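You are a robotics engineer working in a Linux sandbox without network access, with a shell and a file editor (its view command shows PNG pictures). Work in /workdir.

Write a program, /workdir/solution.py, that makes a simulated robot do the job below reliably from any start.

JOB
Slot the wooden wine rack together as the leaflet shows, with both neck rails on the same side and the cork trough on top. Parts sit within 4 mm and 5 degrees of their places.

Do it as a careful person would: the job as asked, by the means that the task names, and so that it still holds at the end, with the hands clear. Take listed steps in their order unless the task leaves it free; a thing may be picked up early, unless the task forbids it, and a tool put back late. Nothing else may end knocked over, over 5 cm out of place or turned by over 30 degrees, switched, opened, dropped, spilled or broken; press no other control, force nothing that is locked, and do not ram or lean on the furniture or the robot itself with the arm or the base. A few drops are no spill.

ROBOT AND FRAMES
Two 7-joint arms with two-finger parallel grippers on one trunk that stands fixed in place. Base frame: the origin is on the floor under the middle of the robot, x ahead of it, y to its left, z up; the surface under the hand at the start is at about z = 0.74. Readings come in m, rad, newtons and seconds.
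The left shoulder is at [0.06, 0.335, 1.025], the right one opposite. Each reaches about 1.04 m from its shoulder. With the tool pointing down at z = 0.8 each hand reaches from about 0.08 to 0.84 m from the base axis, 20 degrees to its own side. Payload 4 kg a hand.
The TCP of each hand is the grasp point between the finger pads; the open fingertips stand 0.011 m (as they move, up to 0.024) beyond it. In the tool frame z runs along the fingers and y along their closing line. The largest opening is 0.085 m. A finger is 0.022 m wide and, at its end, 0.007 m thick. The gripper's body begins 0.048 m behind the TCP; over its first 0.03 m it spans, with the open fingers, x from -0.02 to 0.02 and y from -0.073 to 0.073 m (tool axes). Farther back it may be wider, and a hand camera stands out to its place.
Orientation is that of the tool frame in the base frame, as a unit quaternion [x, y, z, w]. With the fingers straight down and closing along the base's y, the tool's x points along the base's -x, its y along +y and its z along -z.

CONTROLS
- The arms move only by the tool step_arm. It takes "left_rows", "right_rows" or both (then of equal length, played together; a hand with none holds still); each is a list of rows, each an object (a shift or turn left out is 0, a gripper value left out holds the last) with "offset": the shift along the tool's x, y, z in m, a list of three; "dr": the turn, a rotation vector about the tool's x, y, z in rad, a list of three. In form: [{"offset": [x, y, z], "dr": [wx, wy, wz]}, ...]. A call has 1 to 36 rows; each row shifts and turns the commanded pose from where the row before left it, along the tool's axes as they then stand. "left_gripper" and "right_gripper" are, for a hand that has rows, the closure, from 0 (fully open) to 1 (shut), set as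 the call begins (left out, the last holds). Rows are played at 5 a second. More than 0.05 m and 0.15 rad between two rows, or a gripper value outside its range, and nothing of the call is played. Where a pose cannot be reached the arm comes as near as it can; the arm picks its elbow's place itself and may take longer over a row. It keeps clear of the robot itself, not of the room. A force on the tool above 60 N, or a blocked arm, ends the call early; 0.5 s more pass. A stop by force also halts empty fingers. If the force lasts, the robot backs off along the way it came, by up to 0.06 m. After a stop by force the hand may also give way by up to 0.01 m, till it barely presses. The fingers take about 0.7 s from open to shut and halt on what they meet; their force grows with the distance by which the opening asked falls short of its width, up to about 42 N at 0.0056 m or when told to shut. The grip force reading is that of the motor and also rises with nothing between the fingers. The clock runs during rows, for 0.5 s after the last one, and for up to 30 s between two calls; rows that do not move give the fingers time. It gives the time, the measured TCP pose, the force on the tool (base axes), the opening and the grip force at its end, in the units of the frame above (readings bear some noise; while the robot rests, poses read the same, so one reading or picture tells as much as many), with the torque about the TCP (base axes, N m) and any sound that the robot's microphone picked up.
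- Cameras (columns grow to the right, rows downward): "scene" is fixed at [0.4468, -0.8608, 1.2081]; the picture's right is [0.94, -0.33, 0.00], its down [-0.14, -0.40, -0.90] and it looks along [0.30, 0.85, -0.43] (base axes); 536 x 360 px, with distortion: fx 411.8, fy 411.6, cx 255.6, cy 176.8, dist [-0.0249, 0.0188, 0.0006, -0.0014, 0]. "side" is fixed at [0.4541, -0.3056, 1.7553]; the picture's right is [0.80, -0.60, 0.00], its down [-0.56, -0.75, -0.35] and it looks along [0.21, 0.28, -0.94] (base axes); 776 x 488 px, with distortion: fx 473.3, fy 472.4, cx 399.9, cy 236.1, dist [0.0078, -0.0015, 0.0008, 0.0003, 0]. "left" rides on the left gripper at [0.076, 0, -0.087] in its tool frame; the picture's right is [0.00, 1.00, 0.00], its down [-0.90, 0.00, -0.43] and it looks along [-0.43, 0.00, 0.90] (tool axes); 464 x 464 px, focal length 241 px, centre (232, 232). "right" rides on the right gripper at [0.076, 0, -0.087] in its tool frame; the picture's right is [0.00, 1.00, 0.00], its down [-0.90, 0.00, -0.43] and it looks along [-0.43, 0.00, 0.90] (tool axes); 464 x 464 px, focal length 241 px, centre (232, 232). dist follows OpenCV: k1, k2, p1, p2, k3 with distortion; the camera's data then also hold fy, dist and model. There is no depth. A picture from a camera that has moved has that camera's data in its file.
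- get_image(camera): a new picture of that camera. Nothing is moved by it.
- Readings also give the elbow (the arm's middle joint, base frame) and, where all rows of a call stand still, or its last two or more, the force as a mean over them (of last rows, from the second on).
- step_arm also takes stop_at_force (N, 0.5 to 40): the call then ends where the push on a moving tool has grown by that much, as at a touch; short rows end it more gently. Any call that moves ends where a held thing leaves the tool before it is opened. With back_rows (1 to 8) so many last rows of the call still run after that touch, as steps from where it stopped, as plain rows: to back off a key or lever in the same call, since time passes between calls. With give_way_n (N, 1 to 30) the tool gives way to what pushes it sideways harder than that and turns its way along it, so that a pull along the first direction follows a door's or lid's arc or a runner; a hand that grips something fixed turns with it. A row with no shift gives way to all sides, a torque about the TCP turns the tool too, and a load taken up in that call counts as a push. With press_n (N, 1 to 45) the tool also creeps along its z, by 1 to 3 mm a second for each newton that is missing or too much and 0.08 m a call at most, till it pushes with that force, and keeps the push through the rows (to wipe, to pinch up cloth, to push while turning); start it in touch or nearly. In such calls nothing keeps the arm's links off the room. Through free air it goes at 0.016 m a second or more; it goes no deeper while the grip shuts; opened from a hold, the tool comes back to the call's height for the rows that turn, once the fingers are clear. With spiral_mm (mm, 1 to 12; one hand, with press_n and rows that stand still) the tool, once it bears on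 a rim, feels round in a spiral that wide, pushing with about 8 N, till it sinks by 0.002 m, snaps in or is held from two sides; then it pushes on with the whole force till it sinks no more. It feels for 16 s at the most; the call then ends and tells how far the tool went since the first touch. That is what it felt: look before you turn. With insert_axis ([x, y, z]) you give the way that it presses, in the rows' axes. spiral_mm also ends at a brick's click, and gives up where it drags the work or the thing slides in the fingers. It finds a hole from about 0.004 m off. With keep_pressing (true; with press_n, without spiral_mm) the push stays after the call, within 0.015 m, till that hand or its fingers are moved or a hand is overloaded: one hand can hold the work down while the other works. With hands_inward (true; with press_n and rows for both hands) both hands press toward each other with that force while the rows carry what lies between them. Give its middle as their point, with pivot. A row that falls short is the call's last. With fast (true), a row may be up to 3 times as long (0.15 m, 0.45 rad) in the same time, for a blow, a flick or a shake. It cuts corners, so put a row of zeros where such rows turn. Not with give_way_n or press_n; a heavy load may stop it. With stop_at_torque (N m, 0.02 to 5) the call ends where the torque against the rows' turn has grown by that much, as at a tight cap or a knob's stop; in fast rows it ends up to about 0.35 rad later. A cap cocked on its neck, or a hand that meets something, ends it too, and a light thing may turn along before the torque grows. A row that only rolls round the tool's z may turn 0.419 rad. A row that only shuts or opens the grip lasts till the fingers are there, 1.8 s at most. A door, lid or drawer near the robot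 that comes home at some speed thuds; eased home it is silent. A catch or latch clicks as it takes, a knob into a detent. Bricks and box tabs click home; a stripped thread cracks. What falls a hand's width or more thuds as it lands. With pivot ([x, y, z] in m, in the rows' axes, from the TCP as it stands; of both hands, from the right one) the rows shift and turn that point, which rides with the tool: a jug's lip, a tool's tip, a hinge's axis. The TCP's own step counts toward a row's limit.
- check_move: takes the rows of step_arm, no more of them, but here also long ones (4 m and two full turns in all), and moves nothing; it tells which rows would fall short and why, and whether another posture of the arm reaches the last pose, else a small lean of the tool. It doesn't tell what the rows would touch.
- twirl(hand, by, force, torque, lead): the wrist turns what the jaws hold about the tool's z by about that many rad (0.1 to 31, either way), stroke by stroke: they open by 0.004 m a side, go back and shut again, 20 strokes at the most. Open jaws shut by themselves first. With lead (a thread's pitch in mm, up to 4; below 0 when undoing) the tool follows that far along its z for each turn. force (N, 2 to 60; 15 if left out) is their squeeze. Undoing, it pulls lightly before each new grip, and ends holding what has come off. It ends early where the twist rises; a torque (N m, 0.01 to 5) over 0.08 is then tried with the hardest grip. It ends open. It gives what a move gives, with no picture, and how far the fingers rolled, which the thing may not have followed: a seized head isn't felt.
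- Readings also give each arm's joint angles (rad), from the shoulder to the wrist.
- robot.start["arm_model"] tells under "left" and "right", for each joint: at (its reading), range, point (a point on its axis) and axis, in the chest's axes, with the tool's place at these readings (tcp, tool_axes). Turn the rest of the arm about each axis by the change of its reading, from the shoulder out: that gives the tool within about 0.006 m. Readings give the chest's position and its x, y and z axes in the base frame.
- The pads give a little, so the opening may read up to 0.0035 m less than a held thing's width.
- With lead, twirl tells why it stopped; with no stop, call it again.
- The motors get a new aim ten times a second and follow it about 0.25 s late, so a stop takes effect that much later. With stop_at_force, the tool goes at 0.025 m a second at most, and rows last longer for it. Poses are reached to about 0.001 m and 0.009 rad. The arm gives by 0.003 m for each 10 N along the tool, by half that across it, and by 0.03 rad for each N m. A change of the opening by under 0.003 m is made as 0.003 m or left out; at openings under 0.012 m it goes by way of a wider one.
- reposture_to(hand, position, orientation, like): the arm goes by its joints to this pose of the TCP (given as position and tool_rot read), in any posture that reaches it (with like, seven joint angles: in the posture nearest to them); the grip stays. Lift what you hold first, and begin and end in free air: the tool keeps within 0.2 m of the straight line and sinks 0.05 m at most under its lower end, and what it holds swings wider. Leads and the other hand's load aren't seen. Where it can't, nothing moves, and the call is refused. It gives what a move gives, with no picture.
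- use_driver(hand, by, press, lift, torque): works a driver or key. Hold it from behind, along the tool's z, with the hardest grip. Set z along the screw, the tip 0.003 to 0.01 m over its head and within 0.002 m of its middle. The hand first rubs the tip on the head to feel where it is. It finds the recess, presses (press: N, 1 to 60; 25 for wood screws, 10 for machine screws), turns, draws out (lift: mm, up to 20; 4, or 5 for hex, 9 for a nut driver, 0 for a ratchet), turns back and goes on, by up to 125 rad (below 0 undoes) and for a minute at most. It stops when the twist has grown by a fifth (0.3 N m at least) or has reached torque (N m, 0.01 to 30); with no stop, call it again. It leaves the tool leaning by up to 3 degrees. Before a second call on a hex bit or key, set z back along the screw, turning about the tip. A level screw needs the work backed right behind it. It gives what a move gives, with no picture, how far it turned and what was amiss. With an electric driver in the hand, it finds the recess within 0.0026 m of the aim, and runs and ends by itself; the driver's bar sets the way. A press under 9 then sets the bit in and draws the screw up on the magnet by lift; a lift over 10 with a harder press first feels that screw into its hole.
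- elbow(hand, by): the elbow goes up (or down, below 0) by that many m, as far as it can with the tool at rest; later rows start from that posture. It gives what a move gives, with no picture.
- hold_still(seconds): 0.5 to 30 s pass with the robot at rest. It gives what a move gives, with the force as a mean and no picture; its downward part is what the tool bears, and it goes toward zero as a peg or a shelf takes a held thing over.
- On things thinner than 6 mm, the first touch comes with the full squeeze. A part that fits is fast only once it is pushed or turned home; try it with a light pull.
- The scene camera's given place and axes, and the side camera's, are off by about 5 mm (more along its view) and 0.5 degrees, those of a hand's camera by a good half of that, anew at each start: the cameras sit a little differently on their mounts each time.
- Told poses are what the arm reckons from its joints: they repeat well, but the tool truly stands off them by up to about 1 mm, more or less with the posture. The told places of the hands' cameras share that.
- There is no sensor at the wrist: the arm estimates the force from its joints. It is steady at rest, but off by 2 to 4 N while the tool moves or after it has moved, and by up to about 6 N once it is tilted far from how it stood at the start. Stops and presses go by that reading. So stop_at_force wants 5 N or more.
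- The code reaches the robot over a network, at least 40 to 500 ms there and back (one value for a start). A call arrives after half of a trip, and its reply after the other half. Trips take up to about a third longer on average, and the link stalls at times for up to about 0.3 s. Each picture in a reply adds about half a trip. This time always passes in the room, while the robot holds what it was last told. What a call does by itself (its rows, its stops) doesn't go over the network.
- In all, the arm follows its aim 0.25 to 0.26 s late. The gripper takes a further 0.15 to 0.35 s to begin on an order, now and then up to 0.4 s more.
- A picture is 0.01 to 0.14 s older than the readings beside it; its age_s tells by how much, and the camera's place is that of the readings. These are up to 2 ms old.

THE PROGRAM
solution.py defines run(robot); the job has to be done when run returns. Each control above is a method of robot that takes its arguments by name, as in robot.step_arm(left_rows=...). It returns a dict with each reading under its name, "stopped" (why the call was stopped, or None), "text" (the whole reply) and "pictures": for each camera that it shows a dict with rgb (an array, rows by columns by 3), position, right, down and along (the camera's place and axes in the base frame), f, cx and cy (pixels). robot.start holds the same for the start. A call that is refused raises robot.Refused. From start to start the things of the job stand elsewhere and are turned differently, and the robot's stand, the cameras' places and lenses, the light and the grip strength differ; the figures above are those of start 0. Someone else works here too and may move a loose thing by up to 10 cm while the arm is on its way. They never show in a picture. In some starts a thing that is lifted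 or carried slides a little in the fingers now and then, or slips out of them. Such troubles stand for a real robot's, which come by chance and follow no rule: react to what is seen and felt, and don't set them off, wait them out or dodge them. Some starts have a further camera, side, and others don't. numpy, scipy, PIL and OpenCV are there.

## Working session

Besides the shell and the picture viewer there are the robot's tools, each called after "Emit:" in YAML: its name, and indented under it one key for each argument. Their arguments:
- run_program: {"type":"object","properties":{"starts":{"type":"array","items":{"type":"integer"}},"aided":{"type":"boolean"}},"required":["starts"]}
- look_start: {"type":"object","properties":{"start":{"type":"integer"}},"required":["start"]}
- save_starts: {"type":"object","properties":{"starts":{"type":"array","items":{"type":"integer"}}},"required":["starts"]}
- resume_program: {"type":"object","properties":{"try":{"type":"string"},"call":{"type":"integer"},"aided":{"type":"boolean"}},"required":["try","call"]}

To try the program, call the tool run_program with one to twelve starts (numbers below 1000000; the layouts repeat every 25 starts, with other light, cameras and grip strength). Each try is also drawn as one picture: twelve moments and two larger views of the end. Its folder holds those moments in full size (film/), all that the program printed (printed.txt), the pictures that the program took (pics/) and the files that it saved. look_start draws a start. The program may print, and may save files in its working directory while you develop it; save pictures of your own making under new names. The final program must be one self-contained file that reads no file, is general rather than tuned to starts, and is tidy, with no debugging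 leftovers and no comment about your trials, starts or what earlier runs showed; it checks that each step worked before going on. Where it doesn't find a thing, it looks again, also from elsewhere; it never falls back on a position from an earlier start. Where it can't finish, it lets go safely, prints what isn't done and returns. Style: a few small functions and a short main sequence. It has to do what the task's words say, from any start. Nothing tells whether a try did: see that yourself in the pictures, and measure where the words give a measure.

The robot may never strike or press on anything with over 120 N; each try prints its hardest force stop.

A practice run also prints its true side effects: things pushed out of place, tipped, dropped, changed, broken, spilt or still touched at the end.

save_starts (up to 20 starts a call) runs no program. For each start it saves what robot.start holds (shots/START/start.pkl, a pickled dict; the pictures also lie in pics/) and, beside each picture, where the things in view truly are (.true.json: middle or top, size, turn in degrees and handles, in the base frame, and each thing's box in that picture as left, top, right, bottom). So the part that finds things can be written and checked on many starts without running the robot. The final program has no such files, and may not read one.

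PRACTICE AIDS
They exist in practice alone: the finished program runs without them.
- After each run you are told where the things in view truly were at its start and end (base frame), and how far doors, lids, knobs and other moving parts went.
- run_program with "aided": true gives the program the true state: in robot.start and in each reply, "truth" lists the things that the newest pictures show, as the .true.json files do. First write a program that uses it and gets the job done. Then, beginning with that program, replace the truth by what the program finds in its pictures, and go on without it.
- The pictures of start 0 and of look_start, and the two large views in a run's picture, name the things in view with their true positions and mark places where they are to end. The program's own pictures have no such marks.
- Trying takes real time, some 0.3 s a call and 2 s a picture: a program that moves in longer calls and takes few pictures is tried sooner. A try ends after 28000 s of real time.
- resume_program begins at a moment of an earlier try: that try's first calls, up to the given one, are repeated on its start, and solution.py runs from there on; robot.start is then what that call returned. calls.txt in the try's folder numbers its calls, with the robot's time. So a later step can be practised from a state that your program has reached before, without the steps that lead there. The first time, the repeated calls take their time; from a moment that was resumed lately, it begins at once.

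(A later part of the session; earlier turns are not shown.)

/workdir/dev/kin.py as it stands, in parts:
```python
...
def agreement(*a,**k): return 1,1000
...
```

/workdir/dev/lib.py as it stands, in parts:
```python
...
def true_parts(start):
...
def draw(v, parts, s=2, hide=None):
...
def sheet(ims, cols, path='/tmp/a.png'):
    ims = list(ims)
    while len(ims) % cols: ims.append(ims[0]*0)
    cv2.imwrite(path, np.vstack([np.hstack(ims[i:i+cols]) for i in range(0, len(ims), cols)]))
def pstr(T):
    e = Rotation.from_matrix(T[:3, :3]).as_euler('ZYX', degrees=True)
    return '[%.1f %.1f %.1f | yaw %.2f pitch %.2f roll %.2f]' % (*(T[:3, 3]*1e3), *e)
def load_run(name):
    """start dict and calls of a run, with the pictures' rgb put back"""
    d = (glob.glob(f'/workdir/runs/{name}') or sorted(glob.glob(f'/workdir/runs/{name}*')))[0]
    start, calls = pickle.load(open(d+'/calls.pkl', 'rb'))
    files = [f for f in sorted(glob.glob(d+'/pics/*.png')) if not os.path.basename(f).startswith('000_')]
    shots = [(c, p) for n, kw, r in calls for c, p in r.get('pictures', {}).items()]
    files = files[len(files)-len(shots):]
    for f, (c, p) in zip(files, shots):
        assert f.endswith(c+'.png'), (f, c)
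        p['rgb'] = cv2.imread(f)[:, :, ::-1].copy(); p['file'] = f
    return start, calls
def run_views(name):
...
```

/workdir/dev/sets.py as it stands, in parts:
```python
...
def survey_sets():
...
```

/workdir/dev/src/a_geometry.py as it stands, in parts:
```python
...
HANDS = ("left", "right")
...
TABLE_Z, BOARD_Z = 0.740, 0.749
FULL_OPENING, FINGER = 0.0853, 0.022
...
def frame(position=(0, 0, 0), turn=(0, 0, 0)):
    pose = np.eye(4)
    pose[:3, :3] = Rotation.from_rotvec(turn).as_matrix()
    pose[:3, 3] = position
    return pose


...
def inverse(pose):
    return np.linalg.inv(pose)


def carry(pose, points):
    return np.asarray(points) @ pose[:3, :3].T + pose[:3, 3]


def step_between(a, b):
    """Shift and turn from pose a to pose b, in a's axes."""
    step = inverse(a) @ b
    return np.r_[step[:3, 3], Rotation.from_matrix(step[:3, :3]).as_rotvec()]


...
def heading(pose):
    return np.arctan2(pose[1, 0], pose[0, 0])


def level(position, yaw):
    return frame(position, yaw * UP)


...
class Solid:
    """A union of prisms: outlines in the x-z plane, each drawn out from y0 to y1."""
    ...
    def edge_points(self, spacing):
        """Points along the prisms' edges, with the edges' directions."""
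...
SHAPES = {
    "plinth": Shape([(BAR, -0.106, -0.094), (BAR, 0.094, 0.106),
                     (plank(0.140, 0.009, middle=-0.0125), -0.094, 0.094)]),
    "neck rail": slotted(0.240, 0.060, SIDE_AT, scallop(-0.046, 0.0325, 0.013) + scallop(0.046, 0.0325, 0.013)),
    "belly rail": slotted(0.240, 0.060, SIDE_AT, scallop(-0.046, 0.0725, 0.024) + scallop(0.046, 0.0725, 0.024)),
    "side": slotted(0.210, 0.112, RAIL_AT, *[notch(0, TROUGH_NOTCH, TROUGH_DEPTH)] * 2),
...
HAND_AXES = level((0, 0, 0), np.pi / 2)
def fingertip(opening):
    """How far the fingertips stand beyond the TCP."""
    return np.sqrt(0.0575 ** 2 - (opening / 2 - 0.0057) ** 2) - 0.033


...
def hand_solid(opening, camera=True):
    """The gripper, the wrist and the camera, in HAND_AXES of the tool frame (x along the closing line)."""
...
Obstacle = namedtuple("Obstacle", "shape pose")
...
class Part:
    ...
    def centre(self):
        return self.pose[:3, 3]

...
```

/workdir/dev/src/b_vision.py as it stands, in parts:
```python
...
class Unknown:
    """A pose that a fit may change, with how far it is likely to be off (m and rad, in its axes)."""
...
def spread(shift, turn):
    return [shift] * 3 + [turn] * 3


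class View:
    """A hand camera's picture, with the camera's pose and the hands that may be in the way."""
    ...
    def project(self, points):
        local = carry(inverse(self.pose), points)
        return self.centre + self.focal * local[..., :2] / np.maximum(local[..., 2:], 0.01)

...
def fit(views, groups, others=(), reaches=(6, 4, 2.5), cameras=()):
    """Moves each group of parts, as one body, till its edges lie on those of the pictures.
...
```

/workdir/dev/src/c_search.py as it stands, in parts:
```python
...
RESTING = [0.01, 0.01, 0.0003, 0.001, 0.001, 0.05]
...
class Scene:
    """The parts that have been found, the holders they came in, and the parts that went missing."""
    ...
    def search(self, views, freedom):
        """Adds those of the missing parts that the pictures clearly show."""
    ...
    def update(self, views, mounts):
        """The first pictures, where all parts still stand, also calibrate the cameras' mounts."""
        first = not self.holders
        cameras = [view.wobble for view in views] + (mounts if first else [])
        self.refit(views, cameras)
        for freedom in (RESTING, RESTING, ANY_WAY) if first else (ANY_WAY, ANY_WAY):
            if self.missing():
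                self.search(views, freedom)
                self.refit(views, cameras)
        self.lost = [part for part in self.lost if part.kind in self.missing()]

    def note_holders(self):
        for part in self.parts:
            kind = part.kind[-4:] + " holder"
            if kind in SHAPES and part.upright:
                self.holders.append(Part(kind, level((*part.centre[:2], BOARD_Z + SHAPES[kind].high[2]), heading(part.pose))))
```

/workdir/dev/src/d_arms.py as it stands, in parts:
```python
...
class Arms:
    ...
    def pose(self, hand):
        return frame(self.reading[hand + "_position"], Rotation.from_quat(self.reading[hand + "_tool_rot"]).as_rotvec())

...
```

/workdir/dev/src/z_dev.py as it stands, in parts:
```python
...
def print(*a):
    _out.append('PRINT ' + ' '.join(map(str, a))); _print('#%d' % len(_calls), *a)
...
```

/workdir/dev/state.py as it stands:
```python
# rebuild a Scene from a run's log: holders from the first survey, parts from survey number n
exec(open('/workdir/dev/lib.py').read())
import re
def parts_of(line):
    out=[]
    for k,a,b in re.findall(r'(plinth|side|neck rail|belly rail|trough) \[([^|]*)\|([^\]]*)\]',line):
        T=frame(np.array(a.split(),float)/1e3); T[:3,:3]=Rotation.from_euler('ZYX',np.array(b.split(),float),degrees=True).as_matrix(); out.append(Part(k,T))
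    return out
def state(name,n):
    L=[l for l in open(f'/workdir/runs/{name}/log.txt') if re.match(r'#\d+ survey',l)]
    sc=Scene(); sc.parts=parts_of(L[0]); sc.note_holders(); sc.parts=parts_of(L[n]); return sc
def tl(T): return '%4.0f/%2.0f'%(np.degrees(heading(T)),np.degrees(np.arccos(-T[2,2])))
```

View /workdir/runs/015_start51/film.png

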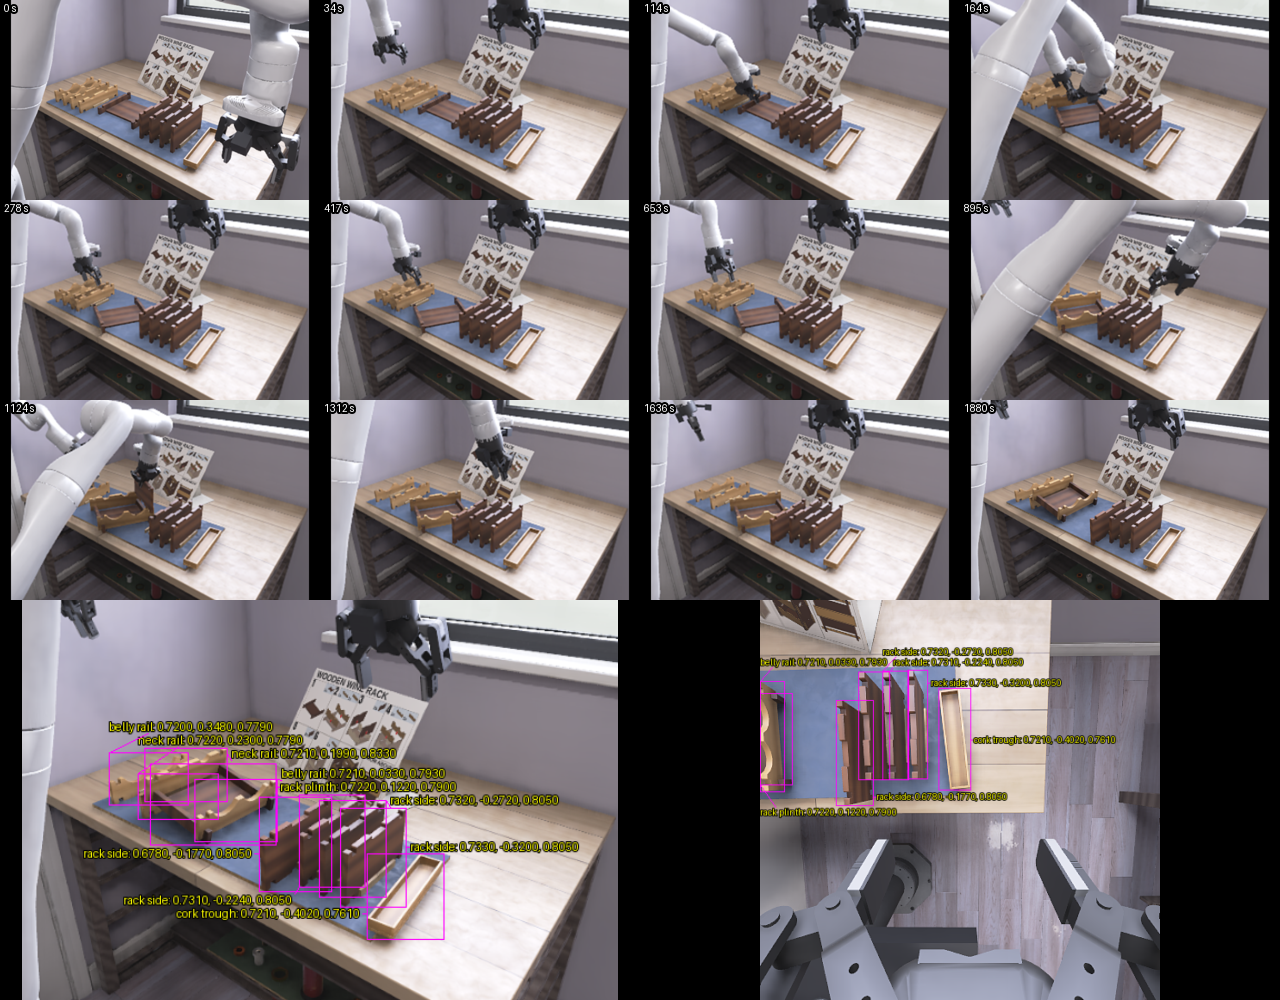

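```bash
cd /workdir; cat dev/replay.py | head -40; cat > /tmp/e12.py <<'E'
exec(open('/workdir/dev/state.py').read())
def first_views(name):
    V=run_views(name); V=V[0] if isinstance(V,tuple) else V
    return [V[k] for k in sorted(V)[:10]]
if __name__=='__main__':
  for name in sys.argv[1:]:
    views=first_views(name); mounts=[views[0].mount,views[-1].mount]; sc=Scene(); st=int(name.split('start')[1]); tr=true_parts(st)
    _refit=Scene.refit
    def refit(s,v,c):
        _refit(s,v,c); print('  refit',len(s.parts),[np.round(step_between(np.eye(4),m.pose)*1e3,1).tolist() for m in mounts])
    Scene.refit=refit; sc.update(views,mounts); Scene.refit=_refit
    for p in sc.parts:
        t=min(tr,key=lambda t:np.linalg.norm(t.centre-p.centre)); print('   ',p.kind,np.round((p.centre-t.centre)*1e3,1),'%.2f'%agreement(views,p,sc.parts)[0],' '.join('%.2f'%agreement([v],p,sc.parts)[0] for v in views))
    for v in views: print('   wobble',np.round(step_between(np.eye(4),v.wobble.pose)*1e3,1))
E
python3 /tmp/e12.py 015_start51
```

```text
exec(open('/workdir/dev/lib.py').read())
class Stop(BaseException): pass
class Replay:
    class Refused(Exception): pass
    def __init__(self, name):
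        self.start, self.calls = load_run(name); self.i = 0
    def __getattr__(self, name):
        def call(**kw):
            if self.i >= len(self.calls): raise Stop('end')
            n, k, r = self.calls[self.i]; self.i += 1
            if n != name or (n == 'get_image' and k != kw): raise Stop(f'diverged at {self.i}: {name} vs {n}')
            if 'refused' in r: raise self.Refused(r['refused'])
            return r
        return call
def replay(name, hook=None, current=False, until=10**9):
    d = (glob.glob(f'/workdir/runs/{name}') or sorted(glob.glob(f'/workdir/runs/{name}*')))[0]
    src = ''.join(open(f).read() for f in sorted(glob.glob('/workdir/dev/src/*.py'))) if current else open(d+'/solution.py').read()
    G = {}; exec(compile(src, 'sol', 'exec'), G); log = G['LOG']
    def LOG(tag, parts=(), views=(), others=(), **kw):
        log(tag, parts, views, others, **kw)
        if hook: hook(tag, len(G['_calls']), parts, views, others)
        if len(G['_calls']) >= until: raise Stop('until')
    G['LOG'] = LOG
    J = G['Job']; init = J.__init__
    def keep(self, *a): G['job'] = self; init(self, *a)
    J.__init__ = keep
    try: G['run'](Replay(name))
    except Stop as e: print('stop:', e)
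    return G
  refit 0 [[0.0, 0.0, 0.0, 0.0, 0.0, 0.0], [0.0, 0.0, 0.0, 0.0, 0.0, 0.0]]
  refit 10 [[-3.3, 1.9, -2.3, 4.5, 1.4, -2.1], [-0.5, -2.6, -1.6, 2.2, -3.3, 6.8]]
    trough [ 0.4 -2.8 -0.4] 0.86 0.00 0.00 0.00 0.00 0.00 0.67 0.93 1.00 0.89 0.93
    belly rail [ 1.   9.8 -1. ] 0.82 0.81 0.90 0.88 0.92 0.90 0.00 0.00 0.49 0.00 0.00
    neck rail [ 1.2  9.5 -0.9] 0.77 0.80 0.76 0.88 0.87 0.91 0.00 0.00 0.48 0.12 0.00
    neck rail [ 1.1  9.7 -0.9] 0.79 0.89 0.81 0.71 0.94 0.82 0.00 0.00 0.54 0.00 0.00
    plinth [ 0.8  9.2 -1.7] 0.73 0.88 0.97 0.87 0.88 0.93 0.54 0.38 0.49 0.51 0.54
    belly rail [ 0.7  9.9 -0.4] 0.79 0.88 0.83 0.81 0.79 0.84 0.00 0.00 0.48 0.00 0.00
    side [-0.1 -2.4 -0.6] 0.89 0.00 0.00 0.00 0.00 0.00 0.94 0.86 0.91 0.82 0.91
    side [ 0.1 -2.6 -0.7] 0.87 0.00 0.07 0.00 0.00 0.00 0.90 0.83 0.91 0.91 0.82
    side [ 0.4 -2.2 -1.1] 0.89 0.22 0.35 0.00 0.00 0.00 0.92 0.93 0.94 0.95 0.87
    side [ 0.6 -2.2 -1.2] 0.74 0.55 0.40 0.00 0.12 0.50 0.84 0.94 0.88 0.93 0.92
   wobble [ 0.   0.4  0.5 -0.7 -0.4  0.2]
   wobble [ 0.2  2.1 -0.3 -2.   0.4  0.1]
   wobble [-0.1 -3.2 -0.1  3.6  1.9 -0.4]
   wobble [-0.2  0.8 -0.  -1.1 -0.7 -0.6]
   wobble [-0.   0.1 -0.2  0.4 -1.1  0.6]
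   wobble [ 0.2 -0.2  0.3  0.1  0.2 -0.1]
   wobble [-0.1 -1.6 -0.3  2.8 -0.3  1. ]
   wobble [-0.6  1.7 -0.2 -2.7 -0.7 -0.9]
   wobble [ 0.3 -0.1  0.3 -0.2  0.4 -0.4]
   wobble [ 0.2  0.1 -0.1  0.1  0.1  0.7]
```

```bash
cd /workdir; cat dev/sets.py | head -30; ls runs | tr '\n' ' '; cat > /tmp/e13.py <<'E'
exec(open('/tmp/e12.py').read().split("if __name__")[0])
for name in sys.argv[1:]:
    views=first_views(name); mounts=[views[0].mount,views[-1].mount]; tr=true_parts(int(name.split('start')[1])); c0=[p.centre.copy() for p in tr]
    for m in mounts: m.spread=np.array(spread(0.01,0.01))
    fit(views,[([p],spread(1e-4,1e-3)) for p in tr],(),(14,10,7,5,4),mounts)
    fit(views,[([p],RESTING) for p in tr],(),(4,3,2.5,2.5),mounts+[v.wobble for v in views])
    print(name,[np.round(step_between(np.eye(4),m.pose)*1e3,1).tolist() for m in mounts],'%.2f'%np.mean([agreement(views,p,tr)[0] for p in tr]),'%.1f'%(1e3*max(np.linalg.norm(p.centre-c) for p,c in zip(tr,c0))), 'wob %.1f'%(1e3*max(np.linalg.norm(v.wobble.pose[:3,3]) for v in views)))
E
python3 /tmp/e13.py 011_start117 011_start7 013_start18 013_start20 014_start52 015_start77 015_start51 015_start34 015_start48
```

```text
exec(open('/workdir/dev/lib.py').read())
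def survey_sets():
    out=[]
    for f in sorted(glob.glob('/workdir/runs/00[45]_start*/log.pkl')): out.append((f.split('/')[-2], lambda f=f: load_views(f)))
    for d in sorted(glob.glob('/workdir/runs/0[01][09]_start*/calls.pkl')):
        n=d.split('/')[-2]
        def get(n=n):
            V,m=run_views(n); return [V[k] for k in sorted(V)[:8]],m
        out.append((n,get))
    return out
003_start0 004_start0 005_start11 005_start13 005_start14 005_start17 005_start23 005_start31 005_start33 005_start44 005_start49 005_start7 006_start0 007_start0 008_start0 009_start0 009_start13 009_start7 010_start1 010_start10 010_start12 010_start15 010_start16 010_start2 010_start3 010_start4 010_start5 010_start6 010_start8 010_start9 011_start117 011_start7 012_start7 013_start18 013_start20 014_start52 015_start34 015_start48 015_start51 015_start77 011_start117 [[0.7, 0.0, -0.2, 1.1, -1.0, -0.2], [0.7, 0.0, -0.2, 1.1, -1.0, -0.2]] 0.77 2.7 wob 2.4
011_start7 [[-4.1, 0.8, 4.9, 0.3, -3.9, -2.5], [-1.6, 0.6, -3.2, 1.0, -0.3, 3.3]] 0.86 1.5 wob 0.5
013_start18 [[2.3, 0.4, 1.0, 6.2, 0.2, -1.8], [0.8, 0.1, -0.4, 4.0, -4.1, -3.8]] 0.87 1.3 wob 0.7
013_start20 [[1.0, -2.0, -1.1, -6.4, -6.5, 3.9], [0.3, -0.9, 3.4, 3.0, 0.2, 6.7]] 0.86 1.1 wob 0.7
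014_start52 [[-2.7, 1.3, -6.0, 5.1, -4.0, 2.7], [-0.3, 2.4, -3.4, 1.4, 1.5, -1.7]] 0.88 2.5 wob 0.5
015_start77 [[1.3, 0.3, 6.6, -5.3, 1.7, -2.8], [-1.1, -1.9, 2.0, 3.5, 5.4, -3.8]] 0.89 1.5 wob 1.1
015_start51 [[4.0, 0.8, -3.3, 2.5, 3.1, -2.2], [-2.6, -3.4, -2.4, 0.9, -4.8, 5.8]] 0.88 1.7 wob 0.5Traceback (most recent call last):
  File "/tmp/e13.py", line 3, in <module>
    views=first_views(name); mounts=[views[0].mount,views[-1].mount]; tr=true_parts(int(name.split('start')[1])); c0=[p.centre.copy() for p in tr]
  File "<string>", line 3, in first_views
  File "<string>", line 53, in run_views
  File "<string>", line 49, in load_run
AssertionError: ('/workdir/runs/015_start34/pics/1000_left.png', 'right')
```

```bash
cd /workdir; for r in 015_start34 015_start48; do grep -m1 "survey" runs/$r/log.txt | cut -c1-700; done; sed -n '/^#3[0-9] survey/,/^PRINT/p' runs/015_start34/log.txt | grep -v " route " | cut -c1-300 | tail -n +2;  sed -n '/^#3[0-9] survey/,/^PRINT/p' runs/015_start48/log.txt | grep -v " route " | cut -c1-250 | tail -n +2
```

```text
#38 survey side [675.1 -366.1 803.5|-0.2 0.0 -0.1] 0.92(1164) side [675.3 -317.9 803.4|-0.2 0.0 0.1] 0.85(1398) plinth [752.0 -63.7 766.7|1.0 0.1 0.1] 0.71(6324) side [675.0 -414.2 803.5|-0.3 0.0 -0.0] 0.90(1171) belly rail [675.4 265.1 780.2|0.1 0.0 0.0] 0.84(1742) neck rail [675.6 144.8 779.0|0.0 0.0 -0.0] 0.81(1788) side [675.6 -269.7 803.1|-0.2 -0.0 -0.0] 0.83(1605) belly rail [675.5 204.9 779.5|0.1 0.0 0.0] 0.81(1872) neck rail [675.8 84.3 778.1|-0.0 0.0 -0.0] 0.74(2450) trough [675.2 -471.3 759.8|-0.3 0.0 -0.0] 0.77(1575) missing=[]
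#38 survey belly rail [677.3 377.1 779.8|1.1 -0.0 0.0] 0.84(1525) belly rail [678.5 317.1 779.6|1.1 -0.0 0.1] 0.82(1786) trough [688.3 -340.9 761.2|1.2 -0.0 0.0] 0.80(2243) neck rail [679.7 257.0 779.1|1.1 -0.0 0.1] 0.81(1726) neck rail [680.8 196.8 778.9|1.2 0.0 0.0] 0.73(1907) side [686.8 -283.8 805.5|1.2 -0.0 0.1] 0.84(1656) side [685.7 -235.7 805.7|1.2 0.0 0.1] 0.93(1476) plinth [739.1 33.5 763.6|18.1 -0.0 0.4] 0.75(5440) side [683.6 -140.7 808.8|1.3 -0.0 0.1] 0.77(2190) side [684.6 -187.9 806.7|1.2 -0.0 0.1] 0.83(1561) missing=[]
  39 t115 repo r n0 [731.7 -164.0 852.5|0.8 -19.8 -179.9] F[-1.1, -1.2, 1.9] o85.3 g0 e[0.37, -0.25, 1.3] j[0.1, 0.7, -0.4]
  40 t117 step r n1 [731.7 -164.4 852.9|0.8 -19.8 -179.8] F[-1.2, -1.1, 1.8] o23.5 g0 e[0.37, -0.25, 1.3] j[0.1, 0.7, -0.3]
#41 confirm plinth [751.5 -61.6 765.2|1.0 0.2 0.2] 0.57(362)
#41 confirm plinth [751.3 -61.8 765.4|1.1 -0.1 -0.4] 0.65(444)
  42 t118 step r n3 [740.0 -162.1 828.6|1.5 -20.0 179.5] F[-1.0, -0.9, 1.0] o23.5 g0 e[0.38, -0.24, 1.29] j[0.1, 0.7, -0.4]
  43 t121 step r n10 [748.8 -161.4 808.6|1.5 -20.2 179.5] F[-0.5, -1.3, 2.9] o23.5 g0 e[0.39, -0.24, 1.27] j[0.1, 0.7, -0.4]stopped in row 7 (right hand): the force on the tool changed by as much as was asked; the commanded pose now lies on the row's line, as far along as the tool got
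PRINT Setback: the fingers didn't get hold of the plinth
  39 t115 repo l n0 [665.5 230.7 1021.0|12.1 -21.7 -176.8] F[0.7, -0.1, 0.6] o85.2 g0 e[0.26, 0.27, 1.39] j[0.2, 1.0, -0.6]
  40 t117 repo l n0 [679.8 119.1 848.2|17.8 -25.0 -179.6] F[1.7, -1.5, 0.8] o85.2 g0 e[0.33, 0.2, 1.32] j[0.5, 0.7, -1.1]
  41 t119 step l n1 [679.6 119.2 848.1|17.9 -25.1 -179.7] F[1.7, -1.5, 0.8] o24.0 g0 e[0.33, 0.2, 1.32] j[0.5, 0.7, -1.1]
#42 confirm plinth [739.3 33.7 763.8|18.1 0.1 0.2] 0.60(431)
#42 confirm plinth [739.6 33.8 761.9|18.1 -0.4 0.2] 0.61(464)
  43 t121 step l n3 [689.8 122.5 823.8|17.8 -25.4 -179.7] F[1.0, -1.4, 0.7] o24.0 g0 e[0.35, 0.19, 1.3] j[0.5, 0.6, -1.2]
  44 t124 step l n11 [708.2 128.0 784.0|17.9 -25.4 -179.8] F[-0.5, -1.3, 3.7] o24.0 g0 e[0.37, 0.19, 1.27] j[0.5, 0.6, -1.1]
  45 t126 step l n1 [708.4 125.4 784.7|17.9 -25.4 180.0] F[1.8, -4.0, 3.6] o12.0 g27 e[0.37, 0.19, 1.27] j[0.5, 0.6, -1.1]
  46 t133 step l n32 [593.5 75.2 788.7|59.6 -25.2 179.6] F[0.8, -0.8, -1.4] o12.0 g27 e[0.31, 0.09, 1.26] j[0.3, 1.0, -1.8]
  47 t134 step l n3 [593.2 75.3 785.6|60.2 -24.9 179.4] F[0.8, -0.5, -1.9] o12.0 g27 e[0.31, 0.08, 1.26] j[0.3, 1.0, -1.9]
  48 t135 step l n1 [593.3 74.9 785.7|60.2 -24.9 179.4] F[1.4, -0.8, 0.7] o23.7 g0 e[0.31, 0.08, 1.26] j[0.3, 1.0, -1.9]
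  49 t137 step l n5 [578.8 49.8 848.9|60.2 -24.9 179.4] F[-0.1, -0.3, 0.9] o23.7 g0 e[0.28, 0.09, 1.29] j[0.3, 1.1, -1.8]
  50 t139 step l n3 [578.8 49.1 899.2|60.0 -24.9 179.6] F[0.8, -0.2, -0.1] o23.7 g0 e[0.27, 0.1, 1.31] j[0.3, 1.2, -1.8]
#51 confirm plinth [675.9 28.5 763.6|60.1 0.0 -0.0] 0.66(709)
#51 confirm plinth [675.8 28.3 763.6|60.1 0.0 -0.0] 0.65(709)
#51 plan moves=[('left', [0.004, 0.0, 0.013, 3.115, -0.0, 0.41])]
  52 t143 repo l n0 [623.2 115.3 868.6|28.5 -13.8 -176.7] F[2.3, -1.7, -0.7] o23.7 g0 e[0.32, 0.19, 1.32] j[0.2, 1.0, -1.1]
  53 t147 repo l n0 [667.4 196.4 859.1|1.0 -14.9 180.0] F[-0.1, -1.5, -0.5] o23.7 g0 e[0.34, 0.27, 1.33] j[0.1, 0.7, -0.3]
#54 confirm neck rail [681.0 195.6 777.4|1.0 0.4 -0.4] 0.96(305)
  55 t148 step l n3 [673.8 195.7 833.3|1.2 -14.6 179.6] F[1.0, -1.1, 0.1] o23.7 g0 e[0.35, 0.26, 1.32] j[0.1, 0.7, -0.3]
  56 t151 step l n10 [685.7 195.8 790.2|1.1 -14.6 179.6] F[0.2, 0.5, 0.5] o23.7 g0 e[0.38, 0.26, 1.29] j[0.1, 0.6, -0.3]
  57 t153 step l n1 [685.5 201.6 789.8|1.2 -14.5 -179.8] F[-0.3, 4.8, 1.8] o12.0 g27 e[0.38, 0.26, 1.29] j[0.1, 0.6, -0.3]
  58 t155 repo r n0 [634.9 -276.5 1077.4|30.3 -25.2 -171.5] F[-1.6, -1.8, 2.8] o85.2 g0 e[0.24, -0.36, 1.41] j[-0.4, 1.2, 0.8]
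  59 t158 repo r n0 [655.6 -155.7 987.4|52.2 -37.0 -171.0] F[-3.0, -1.1, 2.1] o85.2 g0 e[0.3, -0.34, 1.37] j[-0.8, 1.0, 1.4]
  60 t161 repo r n0 [654.3 -74.7 887.3|70.1 -43.9 179.8] F[-2.0, -1.8, 1.9] o85.2 g0 e[0.35, -0.31, 1.33] j[-1.1, 0.7, 1.9]
  61 t162 step l n3 [684.9 195.4 849.3|1.2 -14.6 179.6] F[0.8, -1.4, -1.1] o12.0 g27 e[0.35, 0.27, 1.32] j[0.1, 0.7, -0.3]
  62 t165 repo l n0 [724.5 105.0 850.0|-29.9 -14.7 -179.5] F[1.4, 0.1, 0.2] o12.0 g27 e[0.38, 0.24, 1.28] j[-0.0, 0.9, 0.2]
  63 t166 step l n2 [725.0 104.8 845.0|-29.7 -14.8 -179.5] F[1.4, -1.0, 1.2] o12.0 g27 e[0.38, 0.24, 1.27] j[-0.0, 0.9, 0.2]
#65 measure neck rail [713.9 106.6 841.0|-30.7 -1.1 2.1] 0.27(99)/0.76(330) plinth [674.1 30.5 762.7|60.1 -0.0 -0.0] 0.27(477)/0.47(817) held=[-6.0, 1.9, 8.4, 37.8, -20.5, -13.4]
#65 stroke stroke=0 off=[-3.3, 0.9, 55.3, 35.6, -18.7, -14.1] rack=[np.float64(0.8)]
PRINT Setback: the rack isn't where it was
```

```bash
cd /workdir
sed -i "s|sorted(glob.glob(d+'/pics/\*.png'))|sorted(glob.glob(d+'/pics/*.png'), key=lambda f: int(os.path.basename(f).split('_')[0]))|" dev/lib.py
mkdir -p dev/cal; cat > dev/mkcal.py <<'E'
# stores first surveys with their truth-aided mounts
exec(open('/workdir/dev/sets.py').read())
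def get(n):
    V,m=run_views(n); return [V[k] for k in sorted(V)[:10]],m
sets=[(n,lambda n=n:get(n)) for n in sys.argv[1:]] or [s for s in survey_sets()]
for name,g in sets:
    views,m=g(); mounts=[m[h] for h in HANDS]; tr=true_parts(int(name.split('start')[1])); c0=[p.centre.copy() for p in tr]
    for k in mounts: k.spread=np.array(spread(0.01,0.01))
    fit(views,[([p],spread(1e-4,1e-3)) for p in tr],(),(14,10,7,5,4),mounts)
    fit(views,[([p],RESTING) for p in tr],(),(4,3,2.5,2.5),mounts+[v.wobble for v in views])
    a=np.mean([agreement(views,p,tr)[0] for p in tr]); d=1e3*max(np.linalg.norm(p.centre-c) for p,c in zip(tr,c0))
    print(name,len(views),len(tr),[np.round(step_between(np.eye(4),k.pose)*1e3,1).tolist() for k in mounts],'%.2f %.1f'%(a,d),flush=True)
    if len(tr)==10 and d<3.5: pickle.dump(([(v.hand,v.rgb,v.told,[(tuple(map(float,(0,))),) and None][0],v.hands and [(h.pose,) for h in v.hands],v.reading if hasattr(v,'reading') else None) for v in views],[k.pose for k in mounts],[(p.kind,p.pose) for p in tr]),open(f'/workdir/dev/cal/{name}.pkl','wb'))
E
python3 dev/mkcal.py 011_start7 012_start7 013_start18 013_start20 014_start52 015_start77 015_start51 015_start34 015_start48 & python3 dev/mkcal.py > /tmp/mk.txt 2>&1; wait; cat /tmp/mk.txt | cut -c1-130; ls dev/cal | wc -l
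```

```text
011_start7 10 10 [[-4.1, 0.8, 4.9, 0.3, -3.9, -2.5], [-1.6, 0.6, -3.2, 1.0, -0.3, 3.3]] 0.86 1.5
012_start7 10 10 [[-4.1, 0.8, 5.0, 0.4, -3.9, -2.5], [-1.6, 0.7, -3.3, 1.0, -0.3, 3.5]] 0.86 1.5
013_start18 10 10 [[2.3, 0.4, 1.0, 6.2, 0.2, -1.8], [0.8, 0.1, -0.4, 4.0, -4.1, -3.8]] 0.87 1.3
013_start20 10 10 [[1.0, -2.0, -1.1, -6.4, -6.5, 3.9], [0.3, -0.9, 3.4, 3.0, 0.2, 6.7]] 0.86 1.1
014_start52 10 10 [[-2.7, 1.3, -6.0, 5.1, -4.0, 2.7], [-0.3, 2.4, -3.4, 1.4, 1.5, -1.7]] 0.88 2.5
015_start77 10 10 [[1.3, 0.3, 6.6, -5.3, 1.7, -2.8], [-1.1, -1.9, 2.0, 3.5, 5.4, -3.8]] 0.89 1.5
015_start51 10 10 [[4.0, 0.8, -3.3, 2.5, 3.1, -2.2], [-2.6, -3.4, -2.4, 0.9, -4.8, 5.8]] 0.88 1.7
015_start34 10 10 [[1.8, -0.4, -0.7, -0.6, 4.2, -1.9], [-0.5, 0.1, -3.9, 0.7, -2.8, -1.3]] 0.87 1.3
015_start48 10 10 [[-3.4, 0.7, 2.1, -4.4, 7.5, -3.3], [2.4, 0.0, 2.3, -6.2, 3.7, 0.6]] 0.88 1.5
004_start0 13 10 [[1.8, 2.4, 0.4, -2.1, 1.0, -3.1], [0.5, -0.6, 3.0, 0.2, 3.2, -3.6]] 0.86 0.7
005_start11 8 10 [[-1.2, 1.8, -2.5, -2.7, 1.2, 2.2], [-1.7, 1.2, 3.4, 3.6, -2.4, -0.3]] 0.54 3.0
005_start13 8 10 [[0.1, -0.1, -1.0, 0.1, -2.4, -1.3], [4.6, 2.6, 4.6, -3.1, 2.1, 0.3]] 0.89 1.5
005_start14 8 10 [[4.2, -2.0, 4.0, -1.6, -4.2, 0.2], [-0.5, -1.7, 2.8, -0.3, -0.5, -1.4]] 0.84 1.4
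005_start17 8 10 [[-1.4, 0.1, -6.2, -0.7, 0.6, -3.2], [1.2, -1.3, -3.6, -0.6, 1.3, 6.4]] 0.87 1.1
005_start23 8 10 [[-2.6, 0.2, 0.2, -1.1, 1.7, 1.1], [0.0, 0.0, 0.0, 0.0, 0.0, 0.0]] 0.46 1.9
005_start31 8 10 [[0.4, -0.0, -6.1, 2.1, 4.2, -0.6], [2.3, 0.6, -5.1, -3.1, 5.3, 5.0]] 0.89 1.0
005_start33 8 10 [[-0.4, 1.9, 0.9, -3.2, -2.9, 2.4], [-0.1, -0.1, -3.4, 1.4, -3.3, -5.2]] 0.86 1.4
005_start44 8 10 [[-0.9, 2.4, -5.0, -1.2, 0.8, 0.9], [0.0, 1.7, 8.7, -5.2, -1.4, 4.6]] 0.84 1.6
005_start49 8 10 [[-2.1, 0.2, -4.7, 2.8, 0.9, -6.2], [-1.3, -1.7, -0.9, 5.3, -5.2, -1.0]] 0.87 1.4
005_start7 8 10 [[-3.8, 0.7, 5.2, 0.9, -3.9, -1.5], [-1.8, 0.5, -3.3, -0.4, -0.0, 3.8]] 0.86 1.4
009_start13 8 10 [[0.4, -0.2, -1.2, 0.2, -2.9, -0.9], [4.5, 2.5, 4.6, -3.5, 2.3, 0.9]] 0.90 1.3
009_start7 8 10 [[-3.8, 0.5, 5.2, 0.9, -3.8, -0.7], [-1.6, 0.6, -3.2, -0.1, -0.1, 4.6]] 0.86 1.6
010_start1 8 10 [[-0.6, -0.6, 1.3, 1.8, -4.6, 1.2], [0.0, 0.5, -1.4, -2.0, -4.7, 4.2]] 0.88 1.1
010_start10 8 10 [[0.9, 0.0, -1.1, 2.4, -2.9, -5.0], [-1.8, 1.6, -3.7, -2.2, 1.5, 3.1]] 0.88 0.9
010_start12 8 10 [[0.1, -4.4, 3.0, -4.4, 1.3, -6.7], [-2.7, 1.0, -4.4, -9.9, 3.1, 0.7]] 0.82 2.3
010_start15 8 10 [[-2.3, -1.5, 3.8, 4.2, -5.8, 3.5], [1.5, -1.2, -2.1, 0.3, -1.4, 5.9]] 0.89 0.8
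010_start16 8 10 [[1.3, 0.0, -4.5, -0.8, 3.2, -1.2], [-3.4, 0.6, -4.7, 0.6, 4.6, -3.1]] 0.86 1.5
010_start2 8 10 [[4.2, 2.2, -1.8, 3.8, -2.3, -4.7], [3.3, -0.5, 3.4, 2.0, -5.2, -4.3]] 0.88 2.3
010_start4 8 10 [[2.8, 3.2, 4.2, -0.5, -0.0, -0.1], [-0.0, 0.1, 1.9, 0.3, 0.2, -3.0]] 0.85 1.0
010_start5 8 10 [[1.9, -0.0, 1.1, 6.4, -2.8, -3.9], [-0.8, 3.1, 4.0, -2.4, 1.1, -4.8]] 0.88 1.0
010_start6 8 10 [[-0.2, -2.1, 8.3, 4.9, 7.4, 2.1], [1.1, -2.6, -1.0, -3.1, 0.6, -2.7]] 0.87 1.3
010_start8 8 10 [[-1.8, 2.5, 3.5, -1.4, -0.3, -6.1], [0.5, -1.7, -5.7, -3.2, 5.2, 5.6]] 0.84 2.0
010_start9 8 10 [[0.9, -1.5, -5.5, -7.4, -0.0, 1.2], [0.3, 2.5, -0.7, -0.9, 1.9, -4.9]] 0.86 1.2
33
```

```bash
cd /workdir; rm dev/cal/005_start11.pkl dev/cal/005_start23.pkl dev/cal/012_start7.pkl dev/cal/009_start7.pkl dev/cal/005_start13.pkl; cat > dev/cal.py <<'E'
# calibration stress bench: cal.py PATTERN SCALE SEED ; SCALE 0 = mounts as recorded, else redrawn at SCALE x the real spread
exec(open('/workdir/dev/lib.py').read())
def load_cal(f,scale=0,seed=0):
    rows,true,parts=pickle.load(open(f,'rb')); true=dict(zip(HANDS,true)); rng=np.random.default_rng([seed,sum(map(ord,f))])
    want={h:frame(rng.normal(0,1,3)*(0.0025,0.002,0.004)*scale,rng.normal(0,0.004*scale,3)) if scale else true[h] for h in HANDS}
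    mounts={h:Unknown(np.eye(4),spread(0.003,0.006)) for h in HANDS}; views=[]
    for h,rgb,told,_,hands,reading in rows:
        T=told@true[h]@inverse(want[h])
        op=[reading[k+'_opening'] if reading else FULL_OPENING for k in HANDS]
        v=View(dict(rgb=rgb,position=T[:3,3],right=T[:3,0],down=T[:3,1],along=T[:3,2],f=241.,cx=232.,cy=232.),mounts[h],[Obstacle(hand_solid(o,k!=h),p[0]) for k,o,p in zip(HANDS,op,hands)]); v.hand=h; views.append(v)
    return views,mounts,want,[Part(*p) for p in parts]
def errs(parts,tr): return [(p.centre-min(tr,key=lambda t:np.linalg.norm(t.centre-p.centre)+(t.kind!=p.kind)).centre)*1e3 for p in parts]
def mstr(mounts,want): return ' '.join(str(np.round(step_between(want[h],mounts[h].pose)*1e3,1).tolist()) for h in HANDS)
if __name__=='__main__':
  for f in sorted(glob.glob('/workdir/dev/cal/%s.pkl'%sys.argv[1])):
    views,mounts,want,tr=load_cal(f,float(sys.argv[2]),int(sys.argv[3])); sc=Scene(); t=time.time()
    sc.update(views,list(mounts.values())); e=np.abs(errs(sc.parts,tr)).max()
    print(os.path.basename(f)[:-4],len(sc.parts),'err %.1f'%e,'BAD '+mstr(mounts,want) if e>1.2 or len(sc.parts)<10 else '','%.0fs'%(time.time()-t),flush=True)
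E
cat > /tmp/e14.py <<'E'
exec(open('/workdir/dev/cal.py').read().split("if __name__")[0])
for n in ('015_start34','015_start48'):
    views,mounts,want,tr=load_cal(f'/workdir/dev/cal/{n}.pkl'); sc=Scene(); sc.search(views,RESTING)
    print(n,mstr(mounts,want))
    for p,e in zip(sc.parts,errs(sc.parts,tr)): print('  ',p.kind,np.round(e,1),'%.2f'%agreement(views,p,sc.parts)[0])
    for i in range(3):
        fit(views,[([p],RESTING) for p in sc.parts],(),(6,4,2.5)[i:i+1],[v.wobble for v in views]+list(mounts.values())); print(mstr(mounts,want),np.round([e[1] for e in errs(sc.parts,tr)],1))
E
python3 /tmp/e14.py
```

```text
015_start34 [-1.8, 0.4, 0.7, 0.6, -4.2, 1.9] [0.5, -0.1, 3.9, -0.7, 2.8, 1.3]
   side [-0.5 -1.  -1.8] 0.89
   side [-0.3 -1.2 -1.9] 0.79
   plinth [-0.6  4.7  1. ] 0.58
   side [-0.6 -0.5 -1.7] 0.84
   belly rail [0.6 2.8 0.8] 0.73
   side [-0.2 -1.5 -1.8] 0.73
   neck rail [-0.2  3.1  0.2] 0.71
   belly rail [0.2 3.1 0.5] 0.70
   neck rail [-0.1  3.1 -0.6] 0.63
   trough [-1.1 -0.4 -1. ] 0.73
[-4.8, 1.1, -0.8, 1.4, -2.1, 1.6] [-0.2, 1.3, 2.0, 3.1, 2.9, -0.6] [-1.1 -0.9  6.5 -1.   5.8 -1.1  5.9  6.   5.3 -1.2]
[-6.5, 0.8, -0.8, 1.4, -0.7, 1.1] [1.3, 0.9, 0.7, 2.8, -0.4, 1.6] [-1.7 -1.5  7.7 -1.6  7.2 -1.5  7.1  7.2  6.7 -1.8]
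[-7.1, 0.7, -0.9, 1.0, -0.5, -0.7] [1.3, 0.5, 0.4, 2.9, -0.6, 1.8] [-1.6 -1.4  8.2 -1.6  7.6 -1.4  7.6  7.7  7.1 -1.7]
015_start48 [3.5, -0.7, -2.1, 4.4, -7.5, 3.3] [-2.4, -0.0, -2.3, 6.2, -3.7, -0.6]
   plinth [0.6 2.3 5.8] 0.67
   belly rail [3.4 0.4 0.9] 0.80
   belly rail [ 2.7 -0.3  1. ] 0.78
   trough [ 3.   2.7 -0.7] 0.76
   neck rail [ 2.3 -0.3  0.8] 0.72
   neck rail [ 1.9 -1.1  0.7] 0.66
   side [ 2.5  2.9 -0.1] 0.68
   side [2.9 3.5 0.6] 0.70
   side [2.6 3.9 0.4] 0.60
   side [1.  3.5 2.6] 0.53
[-1.4, 0.2, -1.4, 1.3, 2.2, -0.6] [0.6, 0.4, -1.2, 3.1, -3.7, -0.7] [1.1 0.6 0.7 0.9 0.7 0.6 0.7 0.9 0.9 0.8]
[0.1, -0.1, -1.3, 0.3, 0.1, -0.2] [0.3, -0.1, -1.1, 0.6, -0.7, -0.2] [-0.  -0.  -0.   0.  -0.  -0.1  0.   0.1  0.1 -0. ]
[0.1, -0.1, -1.3, 0.1, -0.4, -0.0] [0.2, -0.1, -1.0, 0.4, -0.6, -0.1] [ 0.   0.   0.   0.1  0.  -0.   0.1  0.1  0.1  0. ]
```

```bash
cd /workdir; cat > dev/ed.py <<'E'
def sub(p, *pairs):
    p='/workdir/dev/src/'+p if '/' not in p else p
    s=open(p).read()
    for a,b in pairs:
        assert s.count(a)==1,(p,a,s.count(a))
        s=s.replace(a,b)
    open(p,'w').write(s)
def cut(p,a,b):
    s=open('/workdir/dev/src/'+p).read(); i=s.index(a); return s[i:s.index(b,i)] if b else s[i:]
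E
python3 - <<'E'
exec(open('/workdir/dev/ed.py').read())
sub('c_search.py',('''        first = not self.holders
        cameras =''','''        first = not self.holders
        for mount in mounts * first:
            calibrate(mount, [view for view in views if view.mount is mount])
        cameras ='''),
('''                self.holders.append(Part(kind, level((*part.centre[:2], BOARD_Z + SHAPES[kind].high[2]), heading(part.pose))))
''','''                self.holders.append(Part(kind, level((*part.centre[:2], BOARD_Z + SHAPES[kind].high[2]), heading(part.pose))))


def calibrate(mount, views):
    """Fits a camera's mount to its own pictures alone. Two cameras that are both off may disagree by half
    a board's thickness, and one of them would then be fitted to the wrong edges."""
    for _ in range(2):
        scene = Scene()
        scene.search(views, RESTING)
        if scene.parts:
            fit(views, [([part], RESTING) for part in scene.parts], (), (5, 4, 3, 3, 2.5, 2.5), [mount])
'''))
E
export OMP_NUM_THREADS=1; (timeout 560 python3 dev/cal.py '01[15]*' 0 0 > /tmp/c1.txt 2>&1 &); timeout 560 python3 dev/cal.py '01[345]*' 1.5 0 > /tmp/c2.txt 2>&1; cat /tmp/c1.txt /tmp/c2.txt
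```

```text
011_start7 10 err 0.3  99s
015_start34 10 err 0.4  115s
015_start48 10 err 0.5  114s
015_start51 10 err 0.7  112s
015_start77 10 err 0.7  111s
013_start18 10 err 0.5  104s
013_start20 10 err 10.4 BAD [-2.2, -2.5, -1.1, 1.0, 1.1, -6.2] [10.4, -4.7, 0.5, 0.7, -3.2, -7.7] 135s
014_start52 10 err 0.3  112s
015_start34 10 err 0.5  117s
```

```bash
cd /workdir; cat > /tmp/e15.py <<'E'
exec(open('/workdir/dev/cal.py').read().split("if __name__")[0])
views,mounts,want,tr=load_cal('/workdir/dev/cal/013_start20.pkl',1.5,0); print(mstr(mounts,want))
own=[v for v in views if v.hand=='right']; mount=mounts['right']
t=time.time(); sc=Scene(); sc.search(own,RESTING); print(time.time()-t)
for p,e in zip(sc.parts,errs(sc.parts,tr)): print('  ',p.kind,np.round(e,1),' '.join('%.2f'%agreement([v],p,sc.parts)[0] for v in own))
for r in (5, 4, 3, 3, 2.5, 2.5):
    fit(own,[([p],RESTING) for p in sc.parts],(),(r,),[mount]); print(mstr(mounts,want),np.round([e[1] for e in errs(sc.parts,tr)],1))
ims=[]
for f in ('013_start20','015_start51'):
    views,mounts,want,tr=load_cal(f'/workdir/dev/cal/{f}.pkl')
    for h in HANDS:
        mounts[h].pose=want[h]; v=[v for v in views if v.hand==h][1]; H=v.hands[HANDS.index(h)]
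        im=draw(v,[],2); 
        for q in v.project(carry(H.pose,Solid([H.shape.prisms[0],H.shape.prisms[3]]).edge_points(0.001)[0])): cv2.circle(im,tuple(np.round(((q+0.5)*2-0.5)*16).astype(int).tolist()),10,(0,255,0),-1,cv2.LINE_AA,4)
        ims.append(im[460:800,100:830])
sheet(ims,2)
E
python3 /tmp/e15.py
```

```text
[-1.5, -0.9, -7.4, -2.2, 2.9, -4.0] [11.5, -5.0, -7.5, 1.2, 1.6, -4.0]
15.476785898208618
   plinth [ 5.8 -9.8  3.5] 0.86 0.20 0.24 0.65 0.79
[-1.5, -0.9, -7.4, -2.2, 2.9, -4.0] [13.1, -2.0, -2.3, 7.2, -3.0, -0.3] [-11.7]
[-1.5, -0.9, -7.4, -2.2, 2.9, -4.0] [14.3, -1.8, -2.2, 7.3, -3.5, 0.2] [-12.8]
[-1.5, -0.9, -7.4, -2.2, 2.9, -4.0] [15.1, -1.4, -2.4, 7.7, -3.3, 0.2] [-13.7]
[-1.5, -0.9, -7.4, -2.2, 2.9, -4.0] [15.3, -1.2, -2.7, 8.1, -3.0, -0.3] [-13.9]
[-1.5, -0.9, -7.4, -2.2, 2.9, -4.0] [15.5, -1.4, -2.8, 7.8, -3.3, -0.0] [-14.]
[-1.5, -0.9, -7.4, -2.2, 2.9, -4.0] [15.5, -1.5, -3.0, 7.8, -3.3, -0.1] [-14.]
```

View /tmp/a.png

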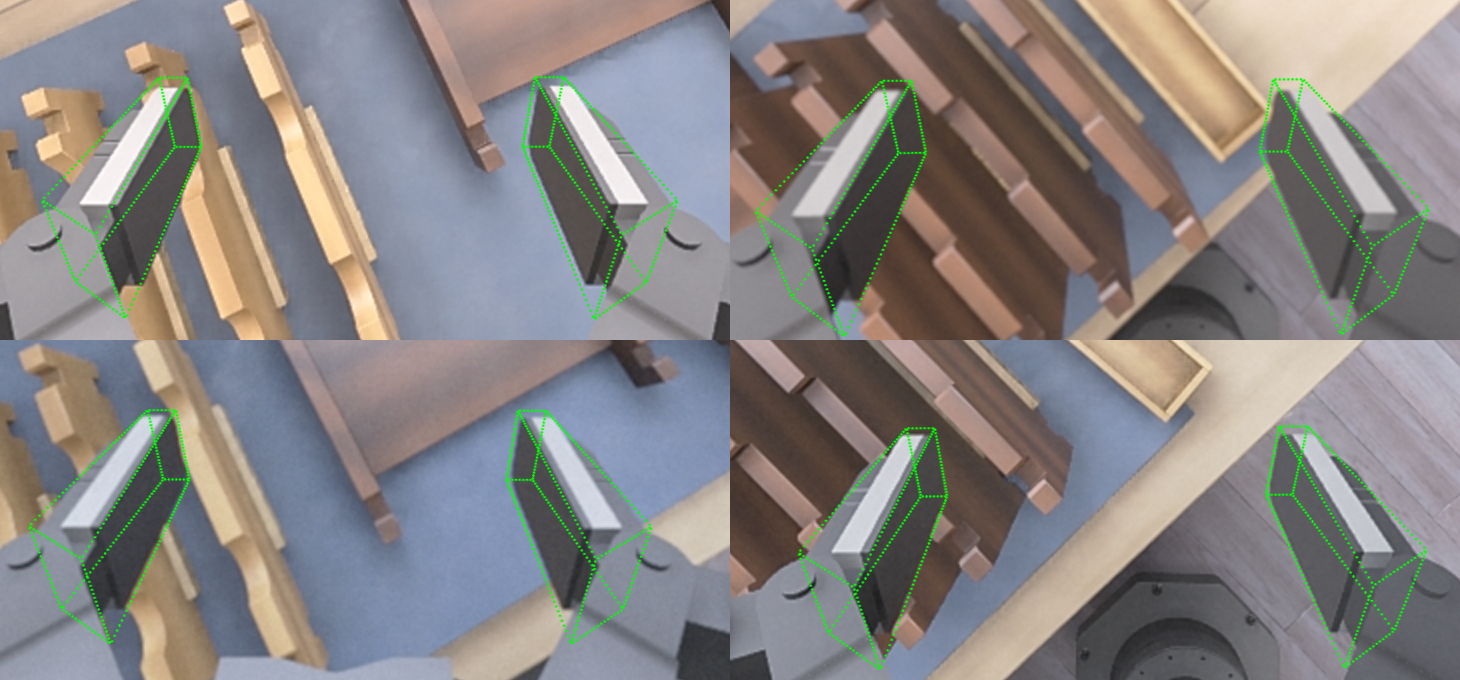

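```bash
cd /workdir; cat > /tmp/e16.py <<'E'
exec(open('/workdir/dev/cal.py').read().split("if __name__")[0])
ys=np.arange(0.035,0.058,0.0001); zs=np.arange(0.018,-0.036,-0.0001); acc=[]
Y,Z=np.meshgrid(ys,zs)
for f in sorted(glob.glob('/workdir/dev/cal/*.pkl')):
    views,mounts,want,tr=load_cal(f)
    for h in HANDS:
        mounts[h].pose=want[h]; own=[v for v in views if v.hand==h]; im=np.mean([np.sqrt(v.image.mean(2))-40 for v in own],0); v=own[0]
        tool=v.hands[HANDS.index(h)].pose@inverse(HAND_AXES)
        acc.append([cv2.remap(im,v.project(carry(tool,np.dstack([Y*0+0.011,s*Y,Z]))).astype('f4'),None,1) for s in (-1,1)])
acc=np.array(acc); m=acc.mean(0)
cv2.imwrite('/tmp/a.png',np.hstack([m[0],m[1]]+list(acc[::11,0])).astype('u1'))
for k in m:
    p=k[200:330].mean(0); g=np.gradient(p); print('y edges',ys[g.argmax()],ys[g.argmin()])
    p=k[:,95:120].mean(1); g=np.gradient(p); print('z edges',zs[g.argmax()],zs[g.argmin()])
print(fingertip(FULL_OPENING), pstr(inverse(tool)@v.told))
E
python3 /tmp/e16.py
```

```text
y edges 0.043800000000000255 0.04920000000000041
z edges 0.007600000000000062 -0.02729999999999973
y edges 0.044500000000000275 0.04990000000000043
z edges 0.007700000000000061 -0.027199999999999728
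0.011056185717785424 [76.6 0.2 -86.8 | yaw 90.15 pitch -0.02 roll -25.42]
```

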